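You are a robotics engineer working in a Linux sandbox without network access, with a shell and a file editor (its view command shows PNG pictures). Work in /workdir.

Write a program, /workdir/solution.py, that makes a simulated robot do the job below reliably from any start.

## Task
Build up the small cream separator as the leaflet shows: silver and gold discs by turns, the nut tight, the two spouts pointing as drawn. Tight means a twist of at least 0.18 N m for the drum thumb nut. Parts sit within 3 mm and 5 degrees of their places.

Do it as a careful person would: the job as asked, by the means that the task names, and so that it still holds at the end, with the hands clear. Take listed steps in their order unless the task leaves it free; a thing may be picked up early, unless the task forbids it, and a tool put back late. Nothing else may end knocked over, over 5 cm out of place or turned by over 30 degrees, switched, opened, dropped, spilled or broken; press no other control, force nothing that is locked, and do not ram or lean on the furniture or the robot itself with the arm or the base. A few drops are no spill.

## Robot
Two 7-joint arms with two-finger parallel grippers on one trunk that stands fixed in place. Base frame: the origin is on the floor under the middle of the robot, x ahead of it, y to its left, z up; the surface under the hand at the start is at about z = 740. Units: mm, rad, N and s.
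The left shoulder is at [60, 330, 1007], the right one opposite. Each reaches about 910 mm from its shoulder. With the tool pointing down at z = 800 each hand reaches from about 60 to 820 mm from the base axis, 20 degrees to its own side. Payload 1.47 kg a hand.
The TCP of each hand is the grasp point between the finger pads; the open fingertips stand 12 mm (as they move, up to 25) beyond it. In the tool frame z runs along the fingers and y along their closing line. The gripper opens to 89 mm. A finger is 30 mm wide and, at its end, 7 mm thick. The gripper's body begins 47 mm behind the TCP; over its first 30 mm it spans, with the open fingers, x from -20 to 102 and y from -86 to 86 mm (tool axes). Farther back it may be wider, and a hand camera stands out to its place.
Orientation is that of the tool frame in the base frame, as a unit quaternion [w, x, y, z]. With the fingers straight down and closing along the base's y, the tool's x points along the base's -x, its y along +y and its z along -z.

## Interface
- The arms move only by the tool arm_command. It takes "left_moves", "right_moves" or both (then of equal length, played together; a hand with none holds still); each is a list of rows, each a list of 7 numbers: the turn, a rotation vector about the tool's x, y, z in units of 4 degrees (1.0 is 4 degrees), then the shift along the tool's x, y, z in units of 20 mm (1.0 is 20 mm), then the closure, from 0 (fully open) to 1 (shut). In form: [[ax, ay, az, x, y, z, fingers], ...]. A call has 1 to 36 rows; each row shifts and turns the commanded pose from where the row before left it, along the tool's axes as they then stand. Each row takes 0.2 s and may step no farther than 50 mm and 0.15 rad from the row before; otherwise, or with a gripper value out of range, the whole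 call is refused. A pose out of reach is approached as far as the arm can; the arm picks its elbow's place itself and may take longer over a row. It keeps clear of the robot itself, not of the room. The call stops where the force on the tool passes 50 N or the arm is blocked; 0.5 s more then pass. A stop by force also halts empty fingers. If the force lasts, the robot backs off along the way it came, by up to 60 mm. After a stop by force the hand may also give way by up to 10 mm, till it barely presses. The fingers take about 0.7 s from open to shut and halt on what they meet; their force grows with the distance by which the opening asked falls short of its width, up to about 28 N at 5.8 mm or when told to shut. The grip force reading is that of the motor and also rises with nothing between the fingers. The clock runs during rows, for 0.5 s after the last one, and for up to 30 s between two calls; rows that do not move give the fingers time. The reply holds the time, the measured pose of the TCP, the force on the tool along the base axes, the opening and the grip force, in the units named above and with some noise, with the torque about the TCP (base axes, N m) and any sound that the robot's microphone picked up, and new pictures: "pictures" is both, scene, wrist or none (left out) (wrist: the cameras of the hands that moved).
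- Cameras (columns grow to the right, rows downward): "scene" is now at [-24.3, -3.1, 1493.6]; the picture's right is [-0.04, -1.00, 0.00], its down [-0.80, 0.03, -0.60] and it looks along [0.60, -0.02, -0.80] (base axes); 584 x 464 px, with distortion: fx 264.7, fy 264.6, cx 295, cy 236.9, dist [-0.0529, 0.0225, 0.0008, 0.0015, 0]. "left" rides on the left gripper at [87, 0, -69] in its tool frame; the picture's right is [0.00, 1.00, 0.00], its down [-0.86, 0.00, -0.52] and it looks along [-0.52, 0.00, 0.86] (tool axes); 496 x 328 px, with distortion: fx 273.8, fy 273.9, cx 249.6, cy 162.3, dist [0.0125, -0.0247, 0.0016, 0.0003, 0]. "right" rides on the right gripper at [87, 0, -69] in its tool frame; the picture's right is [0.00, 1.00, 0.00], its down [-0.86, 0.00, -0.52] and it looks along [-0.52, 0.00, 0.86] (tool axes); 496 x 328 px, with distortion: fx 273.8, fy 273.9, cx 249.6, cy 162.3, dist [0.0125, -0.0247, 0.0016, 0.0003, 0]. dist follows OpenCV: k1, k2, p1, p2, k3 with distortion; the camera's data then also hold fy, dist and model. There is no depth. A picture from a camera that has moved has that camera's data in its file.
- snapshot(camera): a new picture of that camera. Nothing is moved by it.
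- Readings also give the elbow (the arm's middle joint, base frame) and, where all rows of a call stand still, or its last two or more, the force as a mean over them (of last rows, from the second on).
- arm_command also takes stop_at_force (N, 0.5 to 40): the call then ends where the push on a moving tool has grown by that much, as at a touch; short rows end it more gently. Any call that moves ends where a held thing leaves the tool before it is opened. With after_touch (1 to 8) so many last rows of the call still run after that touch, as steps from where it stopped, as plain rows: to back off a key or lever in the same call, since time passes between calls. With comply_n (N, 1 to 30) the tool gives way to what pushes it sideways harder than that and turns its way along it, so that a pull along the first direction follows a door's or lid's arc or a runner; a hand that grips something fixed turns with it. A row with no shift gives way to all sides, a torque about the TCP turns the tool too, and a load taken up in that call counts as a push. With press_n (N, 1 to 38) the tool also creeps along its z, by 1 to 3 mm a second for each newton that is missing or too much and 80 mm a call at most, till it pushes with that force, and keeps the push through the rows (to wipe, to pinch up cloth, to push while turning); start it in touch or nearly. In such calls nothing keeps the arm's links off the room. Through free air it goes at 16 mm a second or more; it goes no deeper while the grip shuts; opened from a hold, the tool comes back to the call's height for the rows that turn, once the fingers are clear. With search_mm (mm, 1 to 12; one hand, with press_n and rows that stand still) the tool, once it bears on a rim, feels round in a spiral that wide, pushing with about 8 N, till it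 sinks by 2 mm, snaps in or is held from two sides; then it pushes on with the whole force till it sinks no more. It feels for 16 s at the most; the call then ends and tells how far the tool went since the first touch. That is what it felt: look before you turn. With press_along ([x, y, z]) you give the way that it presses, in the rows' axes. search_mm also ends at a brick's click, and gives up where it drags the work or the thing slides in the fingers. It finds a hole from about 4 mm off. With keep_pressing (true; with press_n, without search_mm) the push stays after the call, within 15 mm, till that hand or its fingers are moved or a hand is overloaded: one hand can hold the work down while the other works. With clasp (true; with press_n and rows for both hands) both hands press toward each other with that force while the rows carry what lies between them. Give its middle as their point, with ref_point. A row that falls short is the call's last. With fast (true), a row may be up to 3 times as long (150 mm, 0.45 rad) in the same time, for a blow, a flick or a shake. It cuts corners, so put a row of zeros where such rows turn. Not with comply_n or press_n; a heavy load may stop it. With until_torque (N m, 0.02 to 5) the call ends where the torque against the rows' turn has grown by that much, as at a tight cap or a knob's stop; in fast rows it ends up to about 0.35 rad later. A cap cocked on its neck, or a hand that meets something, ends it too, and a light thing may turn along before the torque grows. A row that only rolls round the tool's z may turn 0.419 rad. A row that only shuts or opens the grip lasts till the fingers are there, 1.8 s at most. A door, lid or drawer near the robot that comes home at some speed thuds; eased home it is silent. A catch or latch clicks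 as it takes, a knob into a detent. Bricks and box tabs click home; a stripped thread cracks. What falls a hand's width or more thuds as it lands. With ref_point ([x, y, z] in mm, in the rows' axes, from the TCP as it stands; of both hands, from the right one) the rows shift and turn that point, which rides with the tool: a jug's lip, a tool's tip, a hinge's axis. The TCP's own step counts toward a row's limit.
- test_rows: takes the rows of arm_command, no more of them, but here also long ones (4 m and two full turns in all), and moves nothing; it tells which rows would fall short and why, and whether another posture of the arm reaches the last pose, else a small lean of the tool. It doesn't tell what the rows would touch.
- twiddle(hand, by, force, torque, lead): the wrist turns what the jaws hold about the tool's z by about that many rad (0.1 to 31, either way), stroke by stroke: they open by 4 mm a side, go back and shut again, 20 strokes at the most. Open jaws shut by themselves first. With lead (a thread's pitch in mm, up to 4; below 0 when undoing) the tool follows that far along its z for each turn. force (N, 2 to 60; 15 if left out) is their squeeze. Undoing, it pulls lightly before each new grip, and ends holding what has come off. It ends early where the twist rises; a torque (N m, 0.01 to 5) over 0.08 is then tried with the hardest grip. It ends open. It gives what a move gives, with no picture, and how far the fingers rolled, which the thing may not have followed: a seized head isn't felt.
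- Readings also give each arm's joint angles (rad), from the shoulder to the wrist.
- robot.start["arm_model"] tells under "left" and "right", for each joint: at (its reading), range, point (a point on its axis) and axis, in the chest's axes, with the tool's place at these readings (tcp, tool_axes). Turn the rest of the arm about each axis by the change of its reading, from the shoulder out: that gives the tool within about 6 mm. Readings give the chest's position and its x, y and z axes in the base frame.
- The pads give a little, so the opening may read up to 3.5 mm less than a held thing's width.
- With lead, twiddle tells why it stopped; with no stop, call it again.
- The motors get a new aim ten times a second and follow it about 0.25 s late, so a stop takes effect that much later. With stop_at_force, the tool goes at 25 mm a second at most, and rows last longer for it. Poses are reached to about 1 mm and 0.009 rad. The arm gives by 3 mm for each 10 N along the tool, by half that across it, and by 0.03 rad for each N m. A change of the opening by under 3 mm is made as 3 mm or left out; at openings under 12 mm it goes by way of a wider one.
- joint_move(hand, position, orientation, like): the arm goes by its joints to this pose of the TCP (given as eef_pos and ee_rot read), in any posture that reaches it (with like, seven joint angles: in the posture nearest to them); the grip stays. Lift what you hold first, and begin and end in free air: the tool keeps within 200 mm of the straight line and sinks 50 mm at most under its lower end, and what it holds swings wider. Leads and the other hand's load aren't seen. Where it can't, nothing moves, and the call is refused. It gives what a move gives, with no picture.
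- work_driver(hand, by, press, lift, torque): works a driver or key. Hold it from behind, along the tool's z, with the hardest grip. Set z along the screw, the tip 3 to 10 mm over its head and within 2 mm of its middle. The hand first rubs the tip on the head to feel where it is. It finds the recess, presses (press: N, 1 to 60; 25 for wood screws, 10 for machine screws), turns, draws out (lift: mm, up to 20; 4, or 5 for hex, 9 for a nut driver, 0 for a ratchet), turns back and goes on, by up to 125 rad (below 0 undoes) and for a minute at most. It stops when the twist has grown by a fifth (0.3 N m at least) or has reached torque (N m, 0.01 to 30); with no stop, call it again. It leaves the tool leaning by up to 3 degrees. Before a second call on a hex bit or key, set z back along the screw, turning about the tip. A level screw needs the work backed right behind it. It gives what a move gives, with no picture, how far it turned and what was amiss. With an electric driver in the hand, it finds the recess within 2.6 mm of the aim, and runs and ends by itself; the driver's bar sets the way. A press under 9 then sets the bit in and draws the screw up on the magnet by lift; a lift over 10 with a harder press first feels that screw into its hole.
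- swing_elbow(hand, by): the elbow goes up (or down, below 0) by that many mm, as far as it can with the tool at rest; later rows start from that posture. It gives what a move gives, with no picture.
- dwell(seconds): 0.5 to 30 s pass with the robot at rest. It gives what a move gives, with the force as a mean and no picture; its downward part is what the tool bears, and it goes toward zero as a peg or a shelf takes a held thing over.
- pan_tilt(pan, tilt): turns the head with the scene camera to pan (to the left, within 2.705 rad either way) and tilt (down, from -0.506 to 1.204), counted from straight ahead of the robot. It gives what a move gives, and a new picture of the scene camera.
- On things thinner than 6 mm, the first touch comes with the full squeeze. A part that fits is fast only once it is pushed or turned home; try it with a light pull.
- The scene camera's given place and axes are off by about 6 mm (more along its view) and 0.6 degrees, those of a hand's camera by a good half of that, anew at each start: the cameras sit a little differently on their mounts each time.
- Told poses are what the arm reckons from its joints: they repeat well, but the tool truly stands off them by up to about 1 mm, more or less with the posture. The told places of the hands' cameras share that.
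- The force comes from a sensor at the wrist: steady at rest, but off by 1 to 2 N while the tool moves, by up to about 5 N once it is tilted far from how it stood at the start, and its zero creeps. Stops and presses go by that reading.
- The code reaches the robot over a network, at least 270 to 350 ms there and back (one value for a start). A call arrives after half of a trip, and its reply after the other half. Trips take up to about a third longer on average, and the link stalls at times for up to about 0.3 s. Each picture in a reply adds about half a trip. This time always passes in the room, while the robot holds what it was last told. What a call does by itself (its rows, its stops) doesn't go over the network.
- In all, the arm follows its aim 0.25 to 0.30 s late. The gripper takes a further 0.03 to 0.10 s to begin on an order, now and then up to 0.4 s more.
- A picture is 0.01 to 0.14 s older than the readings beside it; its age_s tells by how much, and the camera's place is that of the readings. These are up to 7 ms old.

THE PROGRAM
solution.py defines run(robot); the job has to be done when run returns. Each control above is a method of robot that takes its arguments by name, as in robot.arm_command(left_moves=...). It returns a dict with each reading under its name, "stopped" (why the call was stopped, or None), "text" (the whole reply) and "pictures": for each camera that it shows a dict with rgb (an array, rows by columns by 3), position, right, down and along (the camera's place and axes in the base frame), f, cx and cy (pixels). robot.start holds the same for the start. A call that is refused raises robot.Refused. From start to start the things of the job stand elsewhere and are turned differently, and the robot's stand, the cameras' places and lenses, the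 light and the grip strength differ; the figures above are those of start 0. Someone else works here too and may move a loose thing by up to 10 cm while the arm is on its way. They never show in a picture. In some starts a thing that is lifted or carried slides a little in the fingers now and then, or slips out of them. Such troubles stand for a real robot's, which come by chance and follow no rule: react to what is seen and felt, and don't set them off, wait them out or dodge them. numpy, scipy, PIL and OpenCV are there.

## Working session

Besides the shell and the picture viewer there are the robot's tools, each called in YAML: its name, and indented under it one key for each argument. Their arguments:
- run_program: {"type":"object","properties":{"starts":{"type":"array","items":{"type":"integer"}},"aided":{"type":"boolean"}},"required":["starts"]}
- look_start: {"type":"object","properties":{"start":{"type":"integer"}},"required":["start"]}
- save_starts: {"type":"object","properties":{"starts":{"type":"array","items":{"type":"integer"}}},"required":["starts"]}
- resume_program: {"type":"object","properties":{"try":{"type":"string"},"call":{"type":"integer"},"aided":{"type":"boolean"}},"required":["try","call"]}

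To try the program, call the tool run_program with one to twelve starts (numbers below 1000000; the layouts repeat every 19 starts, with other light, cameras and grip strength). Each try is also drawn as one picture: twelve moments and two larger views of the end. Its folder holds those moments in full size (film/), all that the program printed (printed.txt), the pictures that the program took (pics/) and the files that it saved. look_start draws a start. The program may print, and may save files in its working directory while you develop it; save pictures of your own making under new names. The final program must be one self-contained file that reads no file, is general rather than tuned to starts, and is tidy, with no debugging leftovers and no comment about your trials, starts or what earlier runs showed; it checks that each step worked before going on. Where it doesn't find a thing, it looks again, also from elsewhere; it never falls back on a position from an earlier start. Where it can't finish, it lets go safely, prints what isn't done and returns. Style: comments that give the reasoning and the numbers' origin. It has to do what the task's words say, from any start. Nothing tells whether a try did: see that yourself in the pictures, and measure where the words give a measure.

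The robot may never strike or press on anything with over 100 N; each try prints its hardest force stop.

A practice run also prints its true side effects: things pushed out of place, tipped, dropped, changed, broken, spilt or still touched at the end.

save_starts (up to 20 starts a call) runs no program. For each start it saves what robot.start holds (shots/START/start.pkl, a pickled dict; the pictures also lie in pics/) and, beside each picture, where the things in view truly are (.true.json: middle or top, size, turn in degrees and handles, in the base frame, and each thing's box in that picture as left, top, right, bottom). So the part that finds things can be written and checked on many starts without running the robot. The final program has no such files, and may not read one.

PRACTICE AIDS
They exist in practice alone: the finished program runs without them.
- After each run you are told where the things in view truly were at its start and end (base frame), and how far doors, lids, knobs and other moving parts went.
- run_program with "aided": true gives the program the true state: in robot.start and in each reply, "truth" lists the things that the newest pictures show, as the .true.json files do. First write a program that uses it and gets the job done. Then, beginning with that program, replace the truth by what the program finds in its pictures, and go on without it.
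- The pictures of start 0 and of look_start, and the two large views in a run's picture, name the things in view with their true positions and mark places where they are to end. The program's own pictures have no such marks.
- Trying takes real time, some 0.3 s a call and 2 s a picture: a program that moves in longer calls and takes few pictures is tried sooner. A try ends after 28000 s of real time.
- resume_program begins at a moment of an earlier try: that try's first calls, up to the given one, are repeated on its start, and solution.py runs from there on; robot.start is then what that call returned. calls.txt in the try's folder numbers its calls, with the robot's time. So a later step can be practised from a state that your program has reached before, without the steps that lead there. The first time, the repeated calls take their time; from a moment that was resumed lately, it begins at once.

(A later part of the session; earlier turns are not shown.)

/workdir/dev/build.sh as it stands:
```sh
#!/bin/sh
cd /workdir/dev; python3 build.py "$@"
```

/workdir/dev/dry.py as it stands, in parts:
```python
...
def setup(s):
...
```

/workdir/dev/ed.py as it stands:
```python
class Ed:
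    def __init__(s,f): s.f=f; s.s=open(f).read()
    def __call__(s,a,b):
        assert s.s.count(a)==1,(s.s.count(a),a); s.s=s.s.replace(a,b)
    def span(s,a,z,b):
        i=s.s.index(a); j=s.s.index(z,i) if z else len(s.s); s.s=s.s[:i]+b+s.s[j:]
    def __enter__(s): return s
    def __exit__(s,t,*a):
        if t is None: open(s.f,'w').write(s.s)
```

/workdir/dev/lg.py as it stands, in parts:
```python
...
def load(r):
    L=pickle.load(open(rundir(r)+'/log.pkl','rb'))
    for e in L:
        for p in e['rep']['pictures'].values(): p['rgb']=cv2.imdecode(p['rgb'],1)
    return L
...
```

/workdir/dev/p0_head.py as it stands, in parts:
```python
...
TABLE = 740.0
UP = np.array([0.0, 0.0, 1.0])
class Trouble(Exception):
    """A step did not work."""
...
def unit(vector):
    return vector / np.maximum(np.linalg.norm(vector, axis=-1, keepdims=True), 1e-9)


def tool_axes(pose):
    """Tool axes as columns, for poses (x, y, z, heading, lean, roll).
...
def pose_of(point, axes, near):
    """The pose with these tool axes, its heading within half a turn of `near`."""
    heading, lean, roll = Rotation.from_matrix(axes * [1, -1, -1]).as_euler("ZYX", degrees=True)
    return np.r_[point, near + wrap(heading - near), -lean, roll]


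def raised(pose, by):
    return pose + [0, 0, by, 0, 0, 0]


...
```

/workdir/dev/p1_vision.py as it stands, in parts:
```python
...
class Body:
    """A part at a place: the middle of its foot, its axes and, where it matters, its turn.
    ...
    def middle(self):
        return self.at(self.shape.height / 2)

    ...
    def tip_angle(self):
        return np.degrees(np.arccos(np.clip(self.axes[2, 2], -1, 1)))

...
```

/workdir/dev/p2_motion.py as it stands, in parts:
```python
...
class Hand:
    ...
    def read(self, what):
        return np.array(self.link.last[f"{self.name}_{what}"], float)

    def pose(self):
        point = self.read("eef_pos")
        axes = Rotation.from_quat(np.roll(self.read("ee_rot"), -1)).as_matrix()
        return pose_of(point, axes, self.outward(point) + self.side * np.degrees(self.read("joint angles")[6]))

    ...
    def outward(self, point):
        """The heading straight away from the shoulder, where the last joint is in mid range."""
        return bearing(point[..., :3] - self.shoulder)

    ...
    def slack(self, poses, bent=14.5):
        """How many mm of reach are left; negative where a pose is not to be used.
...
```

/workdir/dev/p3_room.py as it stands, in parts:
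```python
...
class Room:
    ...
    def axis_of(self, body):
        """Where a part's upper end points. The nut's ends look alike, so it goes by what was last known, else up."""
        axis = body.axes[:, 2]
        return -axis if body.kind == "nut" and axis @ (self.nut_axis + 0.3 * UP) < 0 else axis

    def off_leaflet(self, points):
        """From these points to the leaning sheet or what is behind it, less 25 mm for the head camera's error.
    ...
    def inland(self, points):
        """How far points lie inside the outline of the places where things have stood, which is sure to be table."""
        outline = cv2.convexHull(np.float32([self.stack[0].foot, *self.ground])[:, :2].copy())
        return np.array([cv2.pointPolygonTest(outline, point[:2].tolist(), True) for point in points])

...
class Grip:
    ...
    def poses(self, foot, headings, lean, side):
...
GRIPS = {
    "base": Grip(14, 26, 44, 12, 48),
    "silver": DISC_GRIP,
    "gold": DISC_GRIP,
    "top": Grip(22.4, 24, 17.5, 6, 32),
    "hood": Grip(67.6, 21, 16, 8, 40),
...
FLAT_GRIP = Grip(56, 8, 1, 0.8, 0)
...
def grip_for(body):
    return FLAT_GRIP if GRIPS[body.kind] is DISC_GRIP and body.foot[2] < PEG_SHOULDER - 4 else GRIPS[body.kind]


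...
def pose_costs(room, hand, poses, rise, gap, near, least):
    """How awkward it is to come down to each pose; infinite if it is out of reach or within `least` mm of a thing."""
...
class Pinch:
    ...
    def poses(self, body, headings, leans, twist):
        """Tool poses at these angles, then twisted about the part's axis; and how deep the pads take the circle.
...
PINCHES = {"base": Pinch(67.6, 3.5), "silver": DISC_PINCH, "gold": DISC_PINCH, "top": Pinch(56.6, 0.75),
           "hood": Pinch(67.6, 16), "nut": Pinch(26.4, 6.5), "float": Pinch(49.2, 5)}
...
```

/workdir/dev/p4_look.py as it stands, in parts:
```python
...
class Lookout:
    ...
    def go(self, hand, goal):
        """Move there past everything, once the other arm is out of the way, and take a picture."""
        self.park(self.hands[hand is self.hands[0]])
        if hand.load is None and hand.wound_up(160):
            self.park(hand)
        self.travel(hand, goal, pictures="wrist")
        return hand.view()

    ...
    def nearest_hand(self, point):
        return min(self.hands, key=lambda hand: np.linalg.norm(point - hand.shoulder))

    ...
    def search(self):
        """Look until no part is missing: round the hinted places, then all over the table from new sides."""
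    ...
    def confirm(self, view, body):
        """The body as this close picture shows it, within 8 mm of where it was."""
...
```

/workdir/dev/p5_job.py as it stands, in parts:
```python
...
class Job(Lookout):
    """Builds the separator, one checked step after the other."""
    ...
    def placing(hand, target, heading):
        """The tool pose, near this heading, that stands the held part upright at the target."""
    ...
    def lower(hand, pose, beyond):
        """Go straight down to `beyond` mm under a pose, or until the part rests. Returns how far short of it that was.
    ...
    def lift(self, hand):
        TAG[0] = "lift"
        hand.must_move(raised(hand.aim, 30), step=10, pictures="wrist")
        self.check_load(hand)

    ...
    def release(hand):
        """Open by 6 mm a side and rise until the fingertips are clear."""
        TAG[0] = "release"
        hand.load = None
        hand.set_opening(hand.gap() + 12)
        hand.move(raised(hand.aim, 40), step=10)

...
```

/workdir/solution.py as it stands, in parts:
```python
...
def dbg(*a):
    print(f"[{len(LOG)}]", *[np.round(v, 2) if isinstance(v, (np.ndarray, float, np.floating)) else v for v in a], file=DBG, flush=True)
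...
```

```bash
cd /workdir/dev; cat > /tmp/pg.py <<'EOF'
import glob,re
for f in sorted(glob.glob('/workdir/runs/0*/dbg.txt')):
    blocks=[]
    for l in open(f).read().split('\n'):
        if '=====' in l: blocks.append([l])
        elif blocks: blocks[-1].append(l)
    for b in blocks:
        m=re.findall(r'\[([^\]]*)\]',b[0])
        if len(m)>=3 and re.search('silver|gold|top',b[0]):
            p=[float(x) for x in m[2].split()]
            if len(p)==6 and p[2]<830 and any('placed' in l for l in b): print(f.split('/')[-2],b[0].split()[0],b[0].split()[2],p[:3],[re.sub(' +',' ',l)[:50] for l in b if 'placed' in l or 'TROUBLE' in l or 'felt' in l][:4])
EOF
python3 /tmp/pg.py | tail; grep -n "PEG_SHOULDER =\|^BOARD\|^CUP\|ON_PEGS =" p*.py; python3 - <<'EOF'
import glob,re,collections
c=collections.Counter()
for f in sorted(glob.glob('/workdir/runs/0[34]*/printed.txt')):
    t=open(f).read(); r=f.split('/')[-2]
    if 'Trouble' in t or 'built up' in t or 'Not done' in t:
        c[r[:3],'ok' if 'built up' in t else 'NOT', 'slip' if re.search('left the tool|slipped',t) else '']+=1
print(sorted(c.items()))
EOF
```

```text
026_start27 [483] silver [417.75, 103.13, 785.08] ['[496] placed 0.6 [ 0.3 -0.6 0.3] 54.0']
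028_start24 [195] silver [556.42, 113.22, 785.1] ['[208] placed 6.78 [ 0. -0.2 0.7] 54.3']
028_start24 [237] silver [556.42, 113.22, 785.1] ['[250] placed 6.48 [-0.3 0.3 0.7] 54.0']
028_start24 [287] silver [556.42, 113.22, 785.1] ['[300] placed 6.58 [-0.2 -0.3 0.8] 54.0']
028_start24 [328] silver [556.42, 113.22, 785.1] ['[341] placed 6.48 [-0.6 -0.5 0.7] 54.0']
p1_vision.py:460:BOARD, PEG_SHOULDER, CUP = TABLE + 12, TABLE + 22, TABLE + 90
p1_vision.py:461:ON_PEGS = ("silver", "gold", "top")
[(('031', 'ok', ''), 11), (('031', 'ok', 'slip'), 1), (('032', 'ok', ''), 3), (('032', 'ok', 'slip'), 1), (('033', 'NOT', 'slip'), 1), (('033', 'ok', ''), 7), (('033', 'ok', 'slip'), 4), (('034', 'NOT', ''), 1), (('036', 'ok', ''), 11), (('036', 'ok', 'slip'), 1), (('037', 'NOT', ''), 1), (('037', 'ok', ''), 3), (('037', 'ok', 'slip'), 1), (('038', 'NOT', 'slip'), 1), (('038', 'ok', ''), 8), (('038', 'ok', 'slip'), 3), (('039', 'NOT', 'slip'), 1), (('040', 'NOT', 'slip'), 1), (('041', 'ok', ''), 11), (('041', 'ok', 'slip'), 1), (('042', 'NOT', 'slip'), 1), (('042', 'ok', ''), 7), (('042', 'ok', 'slip'), 4)]
```

```bash
cd /workdir/dev; cat > /tmp/e.py <<'EOF'
from ed import Ed
with Ed('p3_room.py') as r:
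    r('''def plan_transfer(room,''','''def tipped_along(pose, foot, before, after):
    """The pose that keeps its place on a part whose axis tips about its foot from one direction to another."""
    turn = Rotation.align_vectors([after], [before])[0].as_matrix()
    return pose_of(foot + turn @ (pose[:3] - foot), turn @ tool_axes(pose), pose[3])


def plan_transfer(room,''')
    r('''        first = pose_costs(room, hand, picks, grip.rise, grip.opening, source, least)
''','''        if body.tip_angle() > 0.1:
            picks = np.array([tipped_along(pick, body.foot, UP, body.axes[:, 2]) for pick in picks])
        first = pose_costs(room, hand, picks, grip.rise, grip.opening, source, least)
''')
with Ed('p4_look.py') as r:
    r("TRIES = 6","TRIES = 9")
    r("                    if body:\n","                    if body and self.room.off_leaflet(body.middle()) > -20:\n")
with Ed('p5_job.py') as r:
    r('''        return body.tip_angle() > (5 if grip_for(body) is FLAT_GRIP else 20) or self.room.axis_of(body)[2] < 0
''','''        limit = 5 if grip_for(body) is FLAT_GRIP else 20 if body.kind in PINCHES else 40
        return body.tip_angle() > limit or self.room.axis_of(body)[2] < 0
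''')
    r('''        planned, seen = body.foot.copy(), self.confirm(view, body)
''','''        planned, axis, seen = body.foot.copy(), body.axes[:, 2], self.confirm(view, body)
''')
    r('''        tip = Rotation.align_vectors([seen.axes[:, 2]], [UP])[0].as_matrix()
        point = body.foot + tip @ (transfer.pick[:3] - planned)
        return pose_of(point, tip @ tool_axes(transfer.pick), transfer.pick[3]), seen.axes[:, 2]
''','''        pick = transfer.pick + np.r_[body.foot - planned, 0, 0, 0]
        return tipped_along(pick, body.foot, axis, seen.axes[:, 2]), seen.axes[:, 2]
''')
EOF
PYTHONPATH=.:$PYTHONPATH python3 /tmp/e.py; python3 - <<'EOF'
import pickle
for r in ('045_start124','045_start130','045_start121'):
    S=pickle.load(open(f'/workdir/runs/{r}/states.pkl','rb')); print(r,sorted(S)[:6],sorted(S)[-12:]); print(S[min(S)]['leaflet'])
EOF
cat build.py; grep -n "^STANDING\|^TIPPED\|^FIXED" p1_vision.py; sed -n '/^def locate/,/^def /p' p1_vision.py | head -40
```

```text
045_start124 [26, 43, 56, 73, 86, 105] [399, 411, 430, 440, 454, 473, 487, 499, 514, 528, 538, 558]
[[696.0, -469.0, 740.0], -2.0]
045_start130 [26, 40, 63, 75, 134, 195] [510, 522, 544, 559, 574, 597, 639, 723, 809, 896, 983, 1071]
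[[804.0, -325.0, 740.0], -3.0]
045_start121 [29, 43, 80, 91, 123, 190] [422, 452, 466, 481, 494, 505, 522, 533, 550, 582, 612, 645]
[[825.0, -424.0, 740.0], -7.0]
# build.py [inject=P] [state=RUN:start:call] [count=N] [tries=N]
import sys,glob,ast,pickle
o=dict(a.split('=') for a in sys.argv[1:])
src=''.join(open(f).read() for f in sorted(glob.glob('/workdir/dev/p[0-9]_*.py')))
if 'final' in o:
    import re
    src=''.join(l for l in src.splitlines(True) if not re.match(r'\s*(if .*: )?(dbg\(|TAG\[0\])',l))
    assert 'dbg' not in src and 'TAG' not in src
    ast.parse(src); open('/workdir/solution.py','w').write(src); sys.exit()
cfg=f"INJECT = {o.get('inject',0)}\nCOUNT = {o.get('count',20)}\nTRIES = {o.get('tries','TRIES')}\n"
cfg+=f"PREP = {[[p.split(',')[0],*map(int,p.split(',')[1:])] for p in o['prep'].split(';')] if 'prep' in o else []}\n"
if 'state' in o:
    import numpy as np
    r,s,c=o['state'].split(':'); d=glob.glob(f'/workdir/runs/{int(r):03d}_start{s}*')[0]
    S=pickle.load(open(d+'/states.pkl','rb'))
    def plain(v): return {k:plain(x) for k,x in v.items()} if isinstance(v,dict) else [plain(x) for x in v] if isinstance(v,(list,tuple)) else v.tolist() if hasattr(v,'tolist') else v
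    if int(c) not in S: print('calls with state',list(S)); sys.exit(1)
    cfg+=f"STATE = {plain(S[int(c)])!r}\n"
src+=open('/workdir/dev/hook.py').read().replace('#CONFIG\n',cfg)
if 'exp' in o: src+=open('/workdir/dev/'+o['exp']).read()
ast.parse(src); open('/workdir/solution.py','w').write(src)
264:FIXED = 1e-4
265:STANDING = (2, 2, 0.5, FIXED, FIXED, 0.3)
266:TIPPED = (2, 2, 1, 0.04, 0.04, 0.1)
def locate(view, body, shifts, spread, blockers=(), tries=3, pivot=0.0):
    """Try these shifts of a body, refine the best few that lie well apart, and keep the one that matches best."""
    points, tangents, _, _ = visible_outline(view, body, blockers)
    best = body.shifted(np.zeros(5))
    if len(points) < 12:
        return best
    thinned = slice(None, None, 1 + len(points) // 160)
    votes = view.alignment(body.world(points[thinned]), tangents[thinned] @ body.axes.T, shifts).mean(1)
    for _ in range(tries):
        shift = shifts[votes.argmax()]
        found = fit([view], body.shifted(np.r_[shift, 0, 0]), spread, blockers, pivot=pivot)
        found.merit = match(view, found, blockers)
        best = max(best, found, key=lambda one: one.merit)
        votes[np.linalg.norm(shifts - shift, axis=1) < 2.5] = -1
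        if best.merit > 0.85 or votes.max() < 0:
            break
    return best


def calibrate(views, stand):
```

```bash
cd /workdir/dev; cat > /tmp/e.py <<'EOF'
from ed import Ed
with Ed('p4_look.py') as r:
    r("                    if body and self.room.off_leaflet(body.middle()) > -20:\n","                    if body:\n")
    r('''        return (self.room.off_leaflet(point) > 0 and self.room.inland([point])[0] > -300
''','''        """Whether a place is worth a closer look: a new one, near the known table, and about within an arm's reach."""
        return (self.room.off_leaflet(point) > 0 and self.room.inland([point])[0] > -300
                and np.linalg.norm(point - self.nearest_hand(point).shoulder) < 950
''')
EOF
PYTHONPATH=.:$PYTHONPATH python3 /tmp/e.py; ./build.sh state=45:124:514; grep -n "514\|^ *50[5-9]" ../runs/045_start124/calls.txt | head -5 | cut -c1-150
```

```text
385:385 1514.4 s arm_command
505:505 1998.6 s arm_command
506:506 2002.8 s arm_command
507:507 2005.1 s arm_command
508:508 2007.2 s arm_command
```

resume_program:
  try: "045_start124"
  call: 514

```text
start 124: the program ran to its end; ended at 2022 s after 1 calls; force stops 0; side effects: none; picture: runs/046_start124/film.png
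truly, at the start (base frame, mm): drum base middle [380.0, -14.0, 779.0], turned -18.0 degrees; cone disc middle [473.0, 194.0, 771.0], turned -93.0 degrees; cone disc middle [390.0, 287.0, 771.0], turned -93.0 degrees; cone disc middle [380.0, 111.0, 771.0], turned -93.0 degrees; cone disc middle [468.0, 106.0, 771.0], turned -93.0 degrees; cone disc middle [385.0, 199.0, 771.0], turned -93.0 degrees; top disc middle [478.0, 282.0, 775.0], turned -93.0 degrees; drum hood middle [379.0, -141.0, 770.0], turned -19.0 degrees; milk spout middle [389.0, -303.0, 759.0], turned 77.0 degrees; cream spout middle [557.0, -358.0, 759.0], turned 96.0 degrees; float chamber middle [541.0, -562.0, 762.0], turned -152.0 degrees; float middle [706.0, -70.0, 752.0], turned 78.0 degrees; milk tank middle [736.0, 130.0, 794.0], turned 76.0 degrees; drum thumb nut middle [568.0, -168.0, 746.0], turned -50.0 degrees; peg board middle [429.0, 196.0, 760.0], turned -93.0 degrees; separator stand crank middle [602.0, -100.0, 781.0], turned to 0.0 degrees (shut 0.0, open 360.0)
truly, at the end (base frame, mm): drum base middle [500.0, -100.0, 874.0], turned -1.0 degrees; cone disc middle [499.0, -100.0, 864.0], turned -92.0 degrees; cone disc middle [499.0, -100.0, 859.0], turned -92.0 degrees; cone disc middle [395.0, -66.0, 748.0], turned 176.0 degrees; cone disc middle [605.0, 205.0, 748.0], turned -8.0 degrees; cone disc middle [500.0, -100.0, 854.0], turned -92.0 degrees; top disc middle [501.0, -100.0, 873.0], turned 160.0 degrees; drum hood middle [500.0, -99.0, 873.0], turned 107.0 degrees; milk spout middle [389.0, -303.0, 759.0], turned 77.0 degrees; cream spout middle [531.0, -254.0, 759.0], turned 80.0 degrees; float chamber middle [498.0, -101.0, 923.0], turned -111.0 degrees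; float middle [500.0, -100.0, 931.0], turned 84.0 degrees; milk tank middle [499.0, -100.0, 991.0], turned 43.0 degrees; separator stand crank middle [602.0, -100.0, 781.0], turned to 0.0 degrees (shut 0.0, open 360.0)
truly, parts that move: separator stand crank turns from 0 (shut) to 360 (open) degrees: 0 at the start, 0 to 0 on the way, 0 at the end
calls 1 cpu 1.2
```

```bash
cd /workdir/dev; cat > x3.txt <<'EOF'

_pos = Job.put_on_stand
DONE = []
def pos(self, transfer, seat):
    if transfer.body.kind == 'tank' and not DONE:
        DONE.append(1); hand = transfer.hand
        self.lift(hand)
        peg = min(self.room.pegs, key=lambda p: np.linalg.norm(p - transfer.body.foot))
        foot = np.r_[(peg + 30 * unit((transfer.body.foot - peg) * [1, 1, 0]))[:2], TABLE + 44]
        pose = self.placing(hand, Body('tank', foot), hand.aim[3])
        self.go(hand, raised(pose, 30)); self.lower(hand, pose, 6)
        self.hints = [foot]; self.fallen.add('tank'); self.release(hand); raise Trouble('staged')
    return _pos(self, transfer, seat)
Job.put_on_stand = pos
EOF
./build.sh exp=x3.txt
```

```text
(no output)
```

run_program:
  starts: [137,138,143,149]

```text
start 137: the program ran to its end; ended at 1529 s after 538 calls; force stops 0; side effects: none; picture: runs/047_start137/film.png
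truly, at the start (base frame, mm): drum base middle [722.0, 67.0, 779.0], turned 114.0 degrees; cone disc middle [477.0, 66.0, 771.0], turned -89.0 degrees; cone disc middle [388.0, 153.0, 771.0], turned -89.0 degrees; cone disc middle [390.0, -23.0, 771.0], turned -89.0 degrees; cone disc middle [478.0, -22.0, 771.0], turned -89.0 degrees; cone disc middle [389.0, 65.0, 771.0], turned -89.0 degrees; top disc middle [476.0, 154.0, 775.0], turned -89.0 degrees; drum hood middle [447.0, -172.0, 770.0], turned 50.0 degrees; milk spout middle [404.0, -371.0, 759.0], turned -89.0 degrees; cream spout middle [632.0, -340.0, 759.0], turned 18.0 degrees; float chamber middle [427.0, -589.0, 762.0], turned 78.0 degrees; float middle [652.0, -488.0, 752.0], turned -1.0 degrees; milk tank middle [689.0, 247.0, 794.0], turned -167.0 degrees; drum thumb nut middle [767.0, -49.0, 746.0], turned -103.0 degrees; peg board middle [433.0, 66.0, 760.0], turned -89.0 degrees; separator stand crank middle [652.0, -150.0, 781.0], turned to 0.0 degrees (shut 0.0, open 360.0)
truly, at the end (base frame, mm): milk spout middle [527.0, -127.0, 863.0], turned 135.0 degrees; cream spout middle [527.0, -174.0, 893.0], turned -134.0 degrees; float chamber middle [551.0, -150.0, 926.0], turned 125.0 degrees; milk tank middle [551.0, -150.0, 995.0], turned -158.0 degrees
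truly, parts that move: separator stand crank turns from 0 (shut) to 360 (open) degrees: 0 at the start, 0 to 0 on the way, 0 at the end
Trouble: the thumb nut does not come to stand where a hand can take it.
Trouble: staged.
The separator is built up.
calls 538 cpu 114.7

start 138: the program ran to its end; ended at 1012 s after 276 calls; force stops 0; side effects: none; picture: runs/047_start138/film.png
truly, at the start (base frame, mm): drum base middle [423.0, -84.0, 779.0], turned -87.0 degrees; cone disc middle [558.0, 109.0, 771.0], turned -96.0 degrees; cone disc middle [479.0, 205.0, 771.0], turned -96.0 degrees; cone disc middle [462.0, 30.0, 771.0], turned -96.0 degrees; cone disc middle [549.0, 21.0, 771.0], turned -96.0 degrees; cone disc middle [470.0, 117.0, 771.0], turned -96.0 degrees; top disc middle [567.0, 196.0, 775.0], turned -96.0 degrees; drum hood middle [448.0, -221.0, 770.0], turned -5.0 degrees; milk spout middle [465.0, -399.0, 759.0], turned -51.0 degrees; cream spout middle [690.0, -317.0, 759.0], turned -73.0 degrees; float chamber middle [500.0, -635.0, 762.0], turned 64.0 degrees; float middle [710.0, -473.0, 752.0], turned 58.0 degrees; milk tank middle [758.0, 204.0, 794.0], turned 126.0 degrees; drum thumb nut middle [784.0, -68.0, 746.0], turned 78.0 degrees; peg board middle [514.0, 113.0, 760.0], turned -96.0 degrees; separator stand crank middle [702.0, -150.0, 781.0], turned to 0.0 degrees (shut 0.0, open 360.0)
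truly, at the end (base frame, mm): milk spout middle [577.0, -126.0, 863.0], turned 135.0 degrees; cream spout middle [578.0, -174.0, 893.0], turned -134.0 degrees; float chamber middle [600.0, -150.0, 926.0], turned 109.0 degrees; milk tank middle [599.0, -151.0, 995.0], turned 125.0 degrees
truly, parts that move: separator stand crank turns from 0 (shut) to 360 (open) degrees: 0 at the start, 0 to 0 on the way, 0 at the end
Trouble: staged.
The separator is built up.
calls 276 cpu 92.2

start 143: the program ran to its end; ended at 1857 s after 392 calls; force stops 0; side effects: none; picture: runs/047_start143/film.png
truly, at the start (base frame, mm): drum base middle [380.0, -14.0, 779.0], turned -18.0 degrees; cone disc middle [473.0, 194.0, 771.0], turned -93.0 degrees; cone disc middle [390.0, 287.0, 771.0], turned -93.0 degrees; cone disc middle [380.0, 111.0, 771.0], turned -93.0 degrees; cone disc middle [468.0, 106.0, 771.0], turned -93.0 degrees; cone disc middle [385.0, 199.0, 771.0], turned -93.0 degrees; top disc middle [478.0, 281.0, 775.0], turned -93.0 degrees; drum hood middle [379.0, -141.0, 770.0], turned -19.0 degrees; milk spout middle [389.0, -303.0, 759.0], turned 77.0 degrees; cream spout middle [557.0, -358.0, 759.0], turned 96.0 degrees; float chamber middle [541.0, -562.0, 762.0], turned -152.0 degrees; float middle [706.0, -70.0, 752.0], turned 78.0 degrees; milk tank middle [736.0, 130.0, 794.0], turned 76.0 degrees; drum thumb nut middle [568.0, -169.0, 746.0], turned -50.0 degrees; peg board middle [429.0, 196.0, 760.0], turned -93.0 degrees; separator stand crank middle [602.0, -100.0, 781.0], turned to 0.0 degrees (shut 0.0, open 360.0)
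truly, at the end (base frame, mm): milk spout middle [477.0, -77.0, 863.0], turned 136.0 degrees; cream spout middle [479.0, -123.0, 893.0], turned -135.0 degrees; float chamber middle [502.0, -100.0, 926.0], turned -109.0 degrees; milk tank middle [501.0, -100.0, 995.0], turned 81.0 degrees
truly, parts that move: separator stand crank turns from 0 (shut) to 360 (open) degrees: 0 at the start, 0 to 0 on the way, 0 at the end
Trouble: the right hand stopped short (stopped in row 3 (right hand): the held thing left the tool; the commanded pose is now the measured one).
Trouble: the milk spout has gone from under the hand.
Trouble: staged.
Trouble: the milk tank was not found.
Trouble: the milk tank does not sit right.
The separator is built up.
calls 392 cpu 626.1

start 149: the program ran to its end; ended at 1047 s after 286 calls; force stops 0; side effects: none; picture: runs/047_start149/film.png
truly, at the start (base frame, mm): drum base middle [378.0, 118.0, 779.0], turned 118.0 degrees; cone disc middle [458.0, 311.0, 771.0], turned -91.0 degrees; cone disc middle [371.0, 400.0, 771.0], turned -91.0 degrees; cone disc middle [369.0, 224.0, 771.0], turned -91.0 degrees; cone disc middle [457.0, 223.0, 771.0], turned -91.0 degrees; cone disc middle [370.0, 312.0, 771.0], turned -91.0 degrees; top disc middle [459.0, 399.0, 775.0], turned -91.0 degrees; drum hood middle [357.0, -44.0, 770.0], turned -29.0 degrees; milk spout middle [405.0, -219.0, 759.0], turned 159.0 degrees; cream spout middle [640.0, -218.0, 759.0], turned -100.0 degrees; float chamber middle [528.0, -427.0, 762.0], turned 27.0 degrees; float middle [664.0, -393.0, 752.0], turned -54.0 degrees; milk tank middle [642.0, 312.0, 794.0], turned 148.0 degrees; drum thumb nut middle [789.0, 63.0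, 746.0], turned -122.0 degrees; separator stand crank middle [652.0, 0.0, 781.0], turned to 0.0 degrees (shut 0.0, open 360.0); peg board middle [414.0, 312.0, 760.0], turned -91.0 degrees
truly, at the end (base frame, mm): milk spout middle [527.0, 23.0, 863.0], turned 136.0 degrees; cream spout middle [528.0, -23.0, 893.0], turned -134.0 degrees; float chamber middle [551.0, 0.0, 926.0], turned 110.0 degrees; milk tank middle [551.0, -1.0, 995.0], turned 146.0 degrees; peg board middle [414.0, 312.0, 760.0], turned -91.0 degrees
truly, parts that move: separator stand crank turns from 0 (shut) to 360 (open) degrees: 0 at the start, 0 to 0 on the way, 0 at the end
Trouble: the right hand stopped short (stopped in row 17 (right hand): the held thing left the tool; the commanded pose is now the measured one).
Trouble: staged.
The separator is built up.
calls 286 cpu 128.5
```

```bash
cd /workdir/dev; grep -E "===== nut|look nut" ../runs/047_start137/dbg.txt | sed -E 's/ +/ /g' | cut -c1-150 | head -24; for s in 137 138 143 149; do echo == $s; grep -cE "===== nut" ../runs/047_start$s/dbg.txt; sed -n '/TROUBLE staged/,$p' ../runs/047_start$s/dbg.txt | grep -E "measure|=====|TROUBLE|held|check|placed" | sed -E 's/ +/ /g' | cut -c1-130 | head -22; done
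```

```text
[144] ===== nut right [763.56 -50.51 772.13 -8.44 24. 0. ] [707.81 -48.92 772.12 -6.66 24. 0. ] -38.25
[145] look nut [1.8 1.52 0.01] 1.0 1.0
[156] ===== nut right [711.62 -49.3 770.04 23.3 8. 0. ] [710.85 -49.1 770.04 23.34 8. 0. ] -40.11
[157] look nut [-0.24 0.14 0.03] 1.0 1.0
[169] ===== nut right [711.78 -49.06 770.04 23.31 8. 0. ] [710.85 -49.1 770.04 23.34 8. 0. ] -40.31
[170] look nut [-0.26 0.34 0.04] 1.0 1.0
[182] ===== nut right [711.23 -48.92 770.04 23.34 8. 0. ] [710.85 -49.1 770.04 23.34 8. 0. ] -40.72
[183] look nut [0.23 0.35 0.03] 1.0 1.0
[195] ===== nut right [711.87 -49.05 770.04 23.31 8. 0. ] [710.85 -49.1 770.04 23.34 8. 0. ] -40.27
[196] look nut [-0.54 0.03 0.02] 1.0 1.0
[208] ===== nut right [711.68 -48.85 770.04 23.33 8. 0. ] [710.85 -49.1 770.04 23.34 8. 0. ] -40.6
[209] look nut [-0.57 0.18 0.03] 1.0 1.0
[221] ===== nut right [711.46 -48.24 770.04 23.38 8. 0. ] [710.85 -49.1 770.04 23.34 8. 0. ] -40.05
[222] look nut [-0.91 -0.57 0.03] 1.0 1.0
[234] ===== nut right [711.27 -48.93 770.04 23.34 8. 0. ] [710.85 -49.1 770.04 23.34 8. 0. ] -40.72
[235] look nut [-0.62 -0.1 0.03] 1.0 1.0
[247] ===== nut right [711.72 -48.62 770.04 23.35 8. 0. ] [710.85 -49.1 770.04 23.34 8. 0. ] -40.61
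[248] look nut [ 0.73 -0.03 0.04] 1.0 1.0
[260] ===== nut right [711.31 -48.59 770.04 23.36 8. 0. ] [710.85 -49.1 770.04 23.34 8. 0. ] -40.37
[261] look nut [-0.25 -0.2 0.04] 1.0 1.0
[273] ===== nut right [711.52 -49.42 770.04 23.29 8. 0. ] [710.85 -49.1 770.04 23.34 8. 0. ] -40.02
[274] look nut [-0.64 0.23 0.02] 1.0 1.0
[286] ===== nut right [711.5 -48.73 770.04 23.35 8. 0. ] [710.85 -49.1 770.04 23.34 8. 0. ] -40.63
[287] look nut [-0.29 -0.1 0.04] 1.0 1.0
== 137
22
[516] TROUBLE staged 
[525] measure tank [519.63 174.5 809.52] tip 25.65 low -1.32 0.78
[525] ===== tank left [541.9 186.25 864.41 -15.81 5.64 -18.64] [ 549.82 -149.06 1053.18 -14.33 24. 0. ] -34.54
[530] held [ 0.05 0.04 -0.06] tip 0.15 0.92 0.87 0.92 23.6
[531] held [-0.02 -0.1 0.46] tip 0.11 0.81 0.7 0.92 23.6
[532] held [ 0.16 -0.11 -0.11] tip 0.16 0.84 0.78 0.92 23.6
[534] placed -0.09 [ 0.4 -0.7 -2.1] 23.6 [0. 0. 0.]
[537] check tank [0.61 0.3 0.15] tip 0.02 0.95 1.0
== 138
2
[253] TROUBLE staged 
[261] measure tank [615.7 199.27 808.82] tip 25.19 low -1.75 0.82
[261] ===== tank left [638.34 200.28 865.54 -11.68 7.47 -6.15] [ 596.52 -148.84 1052.9 -11.63 32. 0. ] -29.82
[268] held [ 1.82 -0.62 0.82] tip 0.83 0.89 0.43 0.76 23.3
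[269] held [ 0.41 -0.03 0.66] tip 0.72 0.97 0.77 0.89 23.3
[270] held [0.19 0.04 0.24] tip 0.04 0.96 0.86 0.97 23.3
[272] placed -0.35 [ 0. 0.7 -0.7] 23.3 [0. 0. 0.]
[275] check tank [-0.4 -0.66 0.06] tip 0.04 0.95 1.0
== 143
2
[278] TROUBLE staged 
[287] measure tank [ 362.9 -105.73 820.27] tip 53.6 low 5.92 0.28
[291] measure tank [513.94 110.47 811.57] tip 28.45 low -0.4 0.61
[308] measure tank [516.1 110.04 810.51] tip 27.51 low -1.12 0.57
[317] measure tank [ 327.79 -444.33 824.86] tip 70.29 low 3.1 0.19
[321] measure tank [ 366.04 -618.35 826.73] tip 81.26 low 3.51 0.41
[324] measure tank [ 447.67 -552.47 826.83] tip 130.23 low -2.72 0.22
[324] TROUBLE the milk tank was not found 
[333] measure tank [517.99 111.92 808.58] tip 23.1 low -1.08 0.55
[337] measure tank [435.64 12.88 820.44] tip 79.75 low -2.76 0.26
[346] measure tank [517.25 110.87 809.62] tip 25.09 low -0.94 0.79
[346] ===== tank left [541.56 116.79 861.91 -17.93 -13.24 -13.44] [ 501.15 -101.34 1050.86 -14.4 8. 0. ] -45.72
[351] held [-0.17 -0.33 0.16] tip 0.67 0.62 0.39 0.51 23.9
[352] held [-0.36 0.01 0.35] tip 0.35 0.57 0.43 0.62 23.9
[353] held [-0.18 -0.01 -0.2 ] tip 0.11 0.6 0.62 0.62 23.9
[355] placed 3.94 [ 0.1 0.4 -1.8] 23.9 [0. 0. 0.]
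[357] held [ 0.27 -0.02 -0.17] tip 0.26 0.61 0.56 0.62 23.9
[359] placed 4.16 [ 0.2 -0.2 -1.7] 23.9 [0. 0. 0.]
[361] held [ 0.41 -0.08 -0.05] tip 0.39 0.61 0.53 0.62 23.9
[363] placed 4.68 [ 0.1 0. -1.6] 23.9 [2.7 0. 0. ]
[365] held [-0.6 -0.05 -0.33] tip 0.22 0.59 0.43 0.62 23.9
[367] placed -2.3 [-0.1 0.3 -1.1] 23.9 [-2.7 0. 0. ]
== 149
2
[263] TROUBLE staged 
[273] measure tank [506.38 310.41 809.59] tip 25.34 low -1.04 0.81
[273] ===== tank left [530.03 310.69 860.58 -3.04 -25.29 -1.58] [ 548.88 -1.47 1049.49 -4.13 0. 0. ] -54.75
[278] held [-0.14 0.23 0.36] tip 0.28 0.94 0.6 0.9 24.0
[279] held [ 0.31 0.04 -0.44] tip 0.11 0.93 0.43 0.94 24.0
[280] held [-0.24 -0.4 0.12] tip 0.17 0.92 0.8 0.94 24.0
[282] placed -0.1 [ 0. -0.1 -1.8] 24.0 [0. 0. 0.]
[285] check tank [ 1.06 0.26 -0.2 ] tip 0.1 0.88 1.0
```

```bash
cd /workdir/dev; sed -n '/    def slack/,/    def balls/p' p2_motion.py | head -50; cat > /tmp/t3.py <<'EOF'
from dry import *
job=setup(4); h=job.hands[1]
for x in (690,700,705,710,712,715):
    P=GRIPS['nut'].poses(np.array([x,-50,740.]),h.outward(np.array([x,-50,740.]))+np.arange(-140.,141,10),0,0)
    print(x,np.minimum(h.slack(P),h.slack(raised(P,65))).max().round(1))
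EOF
PYTHONPATH=.:$PYTHONPATH python3 /tmp/t3.py
```

```text
    def slack(self, poses, bent=14.5):
        """How many mm of reach are left; negative where a pose is not to be used.

        Shoulder to wrist spans 180 to 648 mm and the last joint 175 degrees each
        way. The ends are shunned, and so are the trunk, the other shoulder and the
        far side of the table, where the other arm waits. A straight wrist may flip
        over, so it has to stay `bent` by some degrees; None lets it pass through.
        """
        wrists, _, bend, turn = self.posture(poses)
        span = np.linalg.norm(wrists - self.shoulder, axis=1)
        middles, radii = self.balls(poses, 60)
        trunk = np.hypot(middles[..., 0], np.maximum(abs(middles[..., 1]) - 150, 0)) - radii
        other = np.linalg.norm(middles - self.shoulder * [1, -1, 1], axis=2) - radii
        limits = [640 - span, span - 235, 3 * (150 - abs(poses[:, 3] - self.outward(poses))),
                  380 + self.side * poses[:, 1], trunk[:, :-3].min(1) - 80, other.min(1) - 130]
        if bent is not None:
            limits += [3 * (150 - turn), 3.4 * (bend - bent), 3 * (135 - bend)]
        return np.minimum.reduce(limits)

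    def balls(self, poses, gap):
690 22.2
700 13.1
705 8.6
710 4.0
712 2.2
715 -0.6
```

```bash
cd /workdir/dev; cat > /tmp/e.py <<'EOF'
from ed import Ed
with Ed('p3_room.py') as r:
    r('''    """How awkward it is to come down to each pose; infinite if it is out of reach or within `least` mm of a thing."""
''','''    """How awkward it is to come down to each pose; infinite within `least` mm of a thing or of the end of reach."""
''')
    r("np.full(len(poses), np.inf), slack > 3\n","np.full(len(poses), np.inf), slack > max(least, 1) + 2\n")
with Ed('p5_job.py') as r:
    r("        for place in places[:30]:\n","        for place in [place for place in places if np.linalg.norm(place - body.foot) > 15][:30]:\n")
EOF
PYTHONPATH=.:$PYTHONPATH python3 /tmp/e.py; (timeout 550 python3 dry.py 0 1 2 3 4 5 6 7 8 9 > /tmp/d0.txt 2>&1 &  timeout 550 python3 dry.py 10 11 12 13 14 15 16 17 18 > /tmp/d1.txt 2>&1; wait); cat /tmp/d0.txt /tmp/d1.txt | grep -E ">|!|Error|Trouble" | sed -E 's/ [a-z]{3}:[lr][0-9]+\/[0-9.]+( |$)/ /g' | cut -c1-160; wc -l /tmp/d0.txt /tmp/d1.txt; (python3 mc.py move 1 200 > /tmp/m0.txt 2>&1 & python3 mc.py drop 2 200 > /tmp/m1.txt 2>&1; wait); cat /tmp/m0.txt /tmp/m1.txt | cut -c1-700
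```

```text
4 sil:r55/0.4 sil:r55/0.3 sil:r55/0.2 hoo:r130/0.2 nut:r30S/0.0>[670. -90.] mil:r30/0.1 cha:r90/0.3 tan:l30/0.2 11s
5 sil:r55/0.2 sil:r90/0.3 sil:r90/0.3 hoo:r30/0.2 nut:r30S/0.0>[680. -50.] mil:r90/0.2 cha:r90/0.3 tan:l30/0.1 11s
10 sil:l90/0.3 sil:l55/0.1 sil:l90/0.3 hoo:r90/0.1 nut:r60S/0.0>[ 600. -160.] mil:r55/0.1 cha:r30/0.1 tan:l30/0.1 8s
16 sil:l55/0.2 sil:l55/0.1 sil:l55/0.2 hoo:r55/0.1 nut:l30S/0.0>[690. 100.] mil:r30/0.2 cha:r30/0.2 tan:l30/0.2 8s
  10 /tmp/d0.txt
   9 /tmp/d1.txt
  19 total
3 tank NONE [924. 141. 740.] rel stand [274. 241.   0.] None 3s
3 tank NONE [931. 210. 740.] rel stand [281. 310.   0.] None 3s
{'base': {'ok': 36}, 'hood': {'ok': 36}, 'nut': {'table': 14, 'ok': 22}, 'milk': {'ok': 36}, 'cream': {'ok': 36}, 'chamber': {'ok': 36}, 'float': {'ok': 36}, 'tank': {'ok': 34, 'NONE': 2}}
10 nut table [ 511. -171.  740.] rel stand [ 11. -71.   0.] None 39s
15 silver NONE [542.  90. 740.] rel stand [-8. 90.  0.] None 1s
{'base': {'ok': 19}, 'silver': {'ok': 41, 'drag': 14, 'NONE': 1, 'table': 1}, 'gold': {'ok': 25, 'drag': 12, 'table': 1}, 'top': {'ok': 19}, 'hood': {'ok': 19}, 'nut': {'ok': 10, 'table': 9}, 'milk': {'ok': 19}, 'cream': {'ok': 19}, 'chamber': {'ok': 19}, 'float': {'ok': 19}, 'tank': {'ok': 19}}
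```

```bash
cd /workdir/dev; ./build.sh final=1; cp ../solution.py final_v2.py; cat > /tmp/unused.py <<'EOF'
import ast,re
s=open('/workdir/solution.py').read(); t=ast.parse(s)
defs=[n.name for n in ast.walk(t) if isinstance(n,(ast.FunctionDef,ast.ClassDef))]+[x.id for n in t.body if isinstance(n,ast.Assign) for y in n.targets for x in ast.walk(y) if isinstance(x,ast.Name)]
print('unused:',[d for d in defs if len(re.findall(r'\b'+d+r'\b',s))<2])
attrs={n.attr for n in ast.walk(t) if isinstance(n,ast.Attribute) and isinstance(n.ctx,ast.Store)}
loads={n.attr for n in ast.walk(t) if isinstance(n,ast.Attribute) and isinstance(n.ctx,ast.Load)}
print('write-only attrs:',attrs-loads)
for f in ast.walk(t):
    if isinstance(f,ast.FunctionDef):
        st={n.id for n in ast.walk(f) if isinstance(n,ast.Name) and isinstance(n.ctx,ast.Store)}|{a.arg for a in f.args.args}
        ld={n.id for n in ast.walk(f) if isinstance(n,ast.Name) and isinstance(n.ctx,ast.Load)}
        if st-ld-{'_','self'}: print(f.name,st-ld-{'_','self'})
EOF
python3 /tmp/unused.py; awk 'length>120{print FILENAME": "FNR}' ../solution.py; grep -nE "dbg|TAG|open\(|pickle|truth" ../solution.py; wc -l ../solution.py
```

```text
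unused: []
write-only attrs: set()
2239 ../solution.py
```

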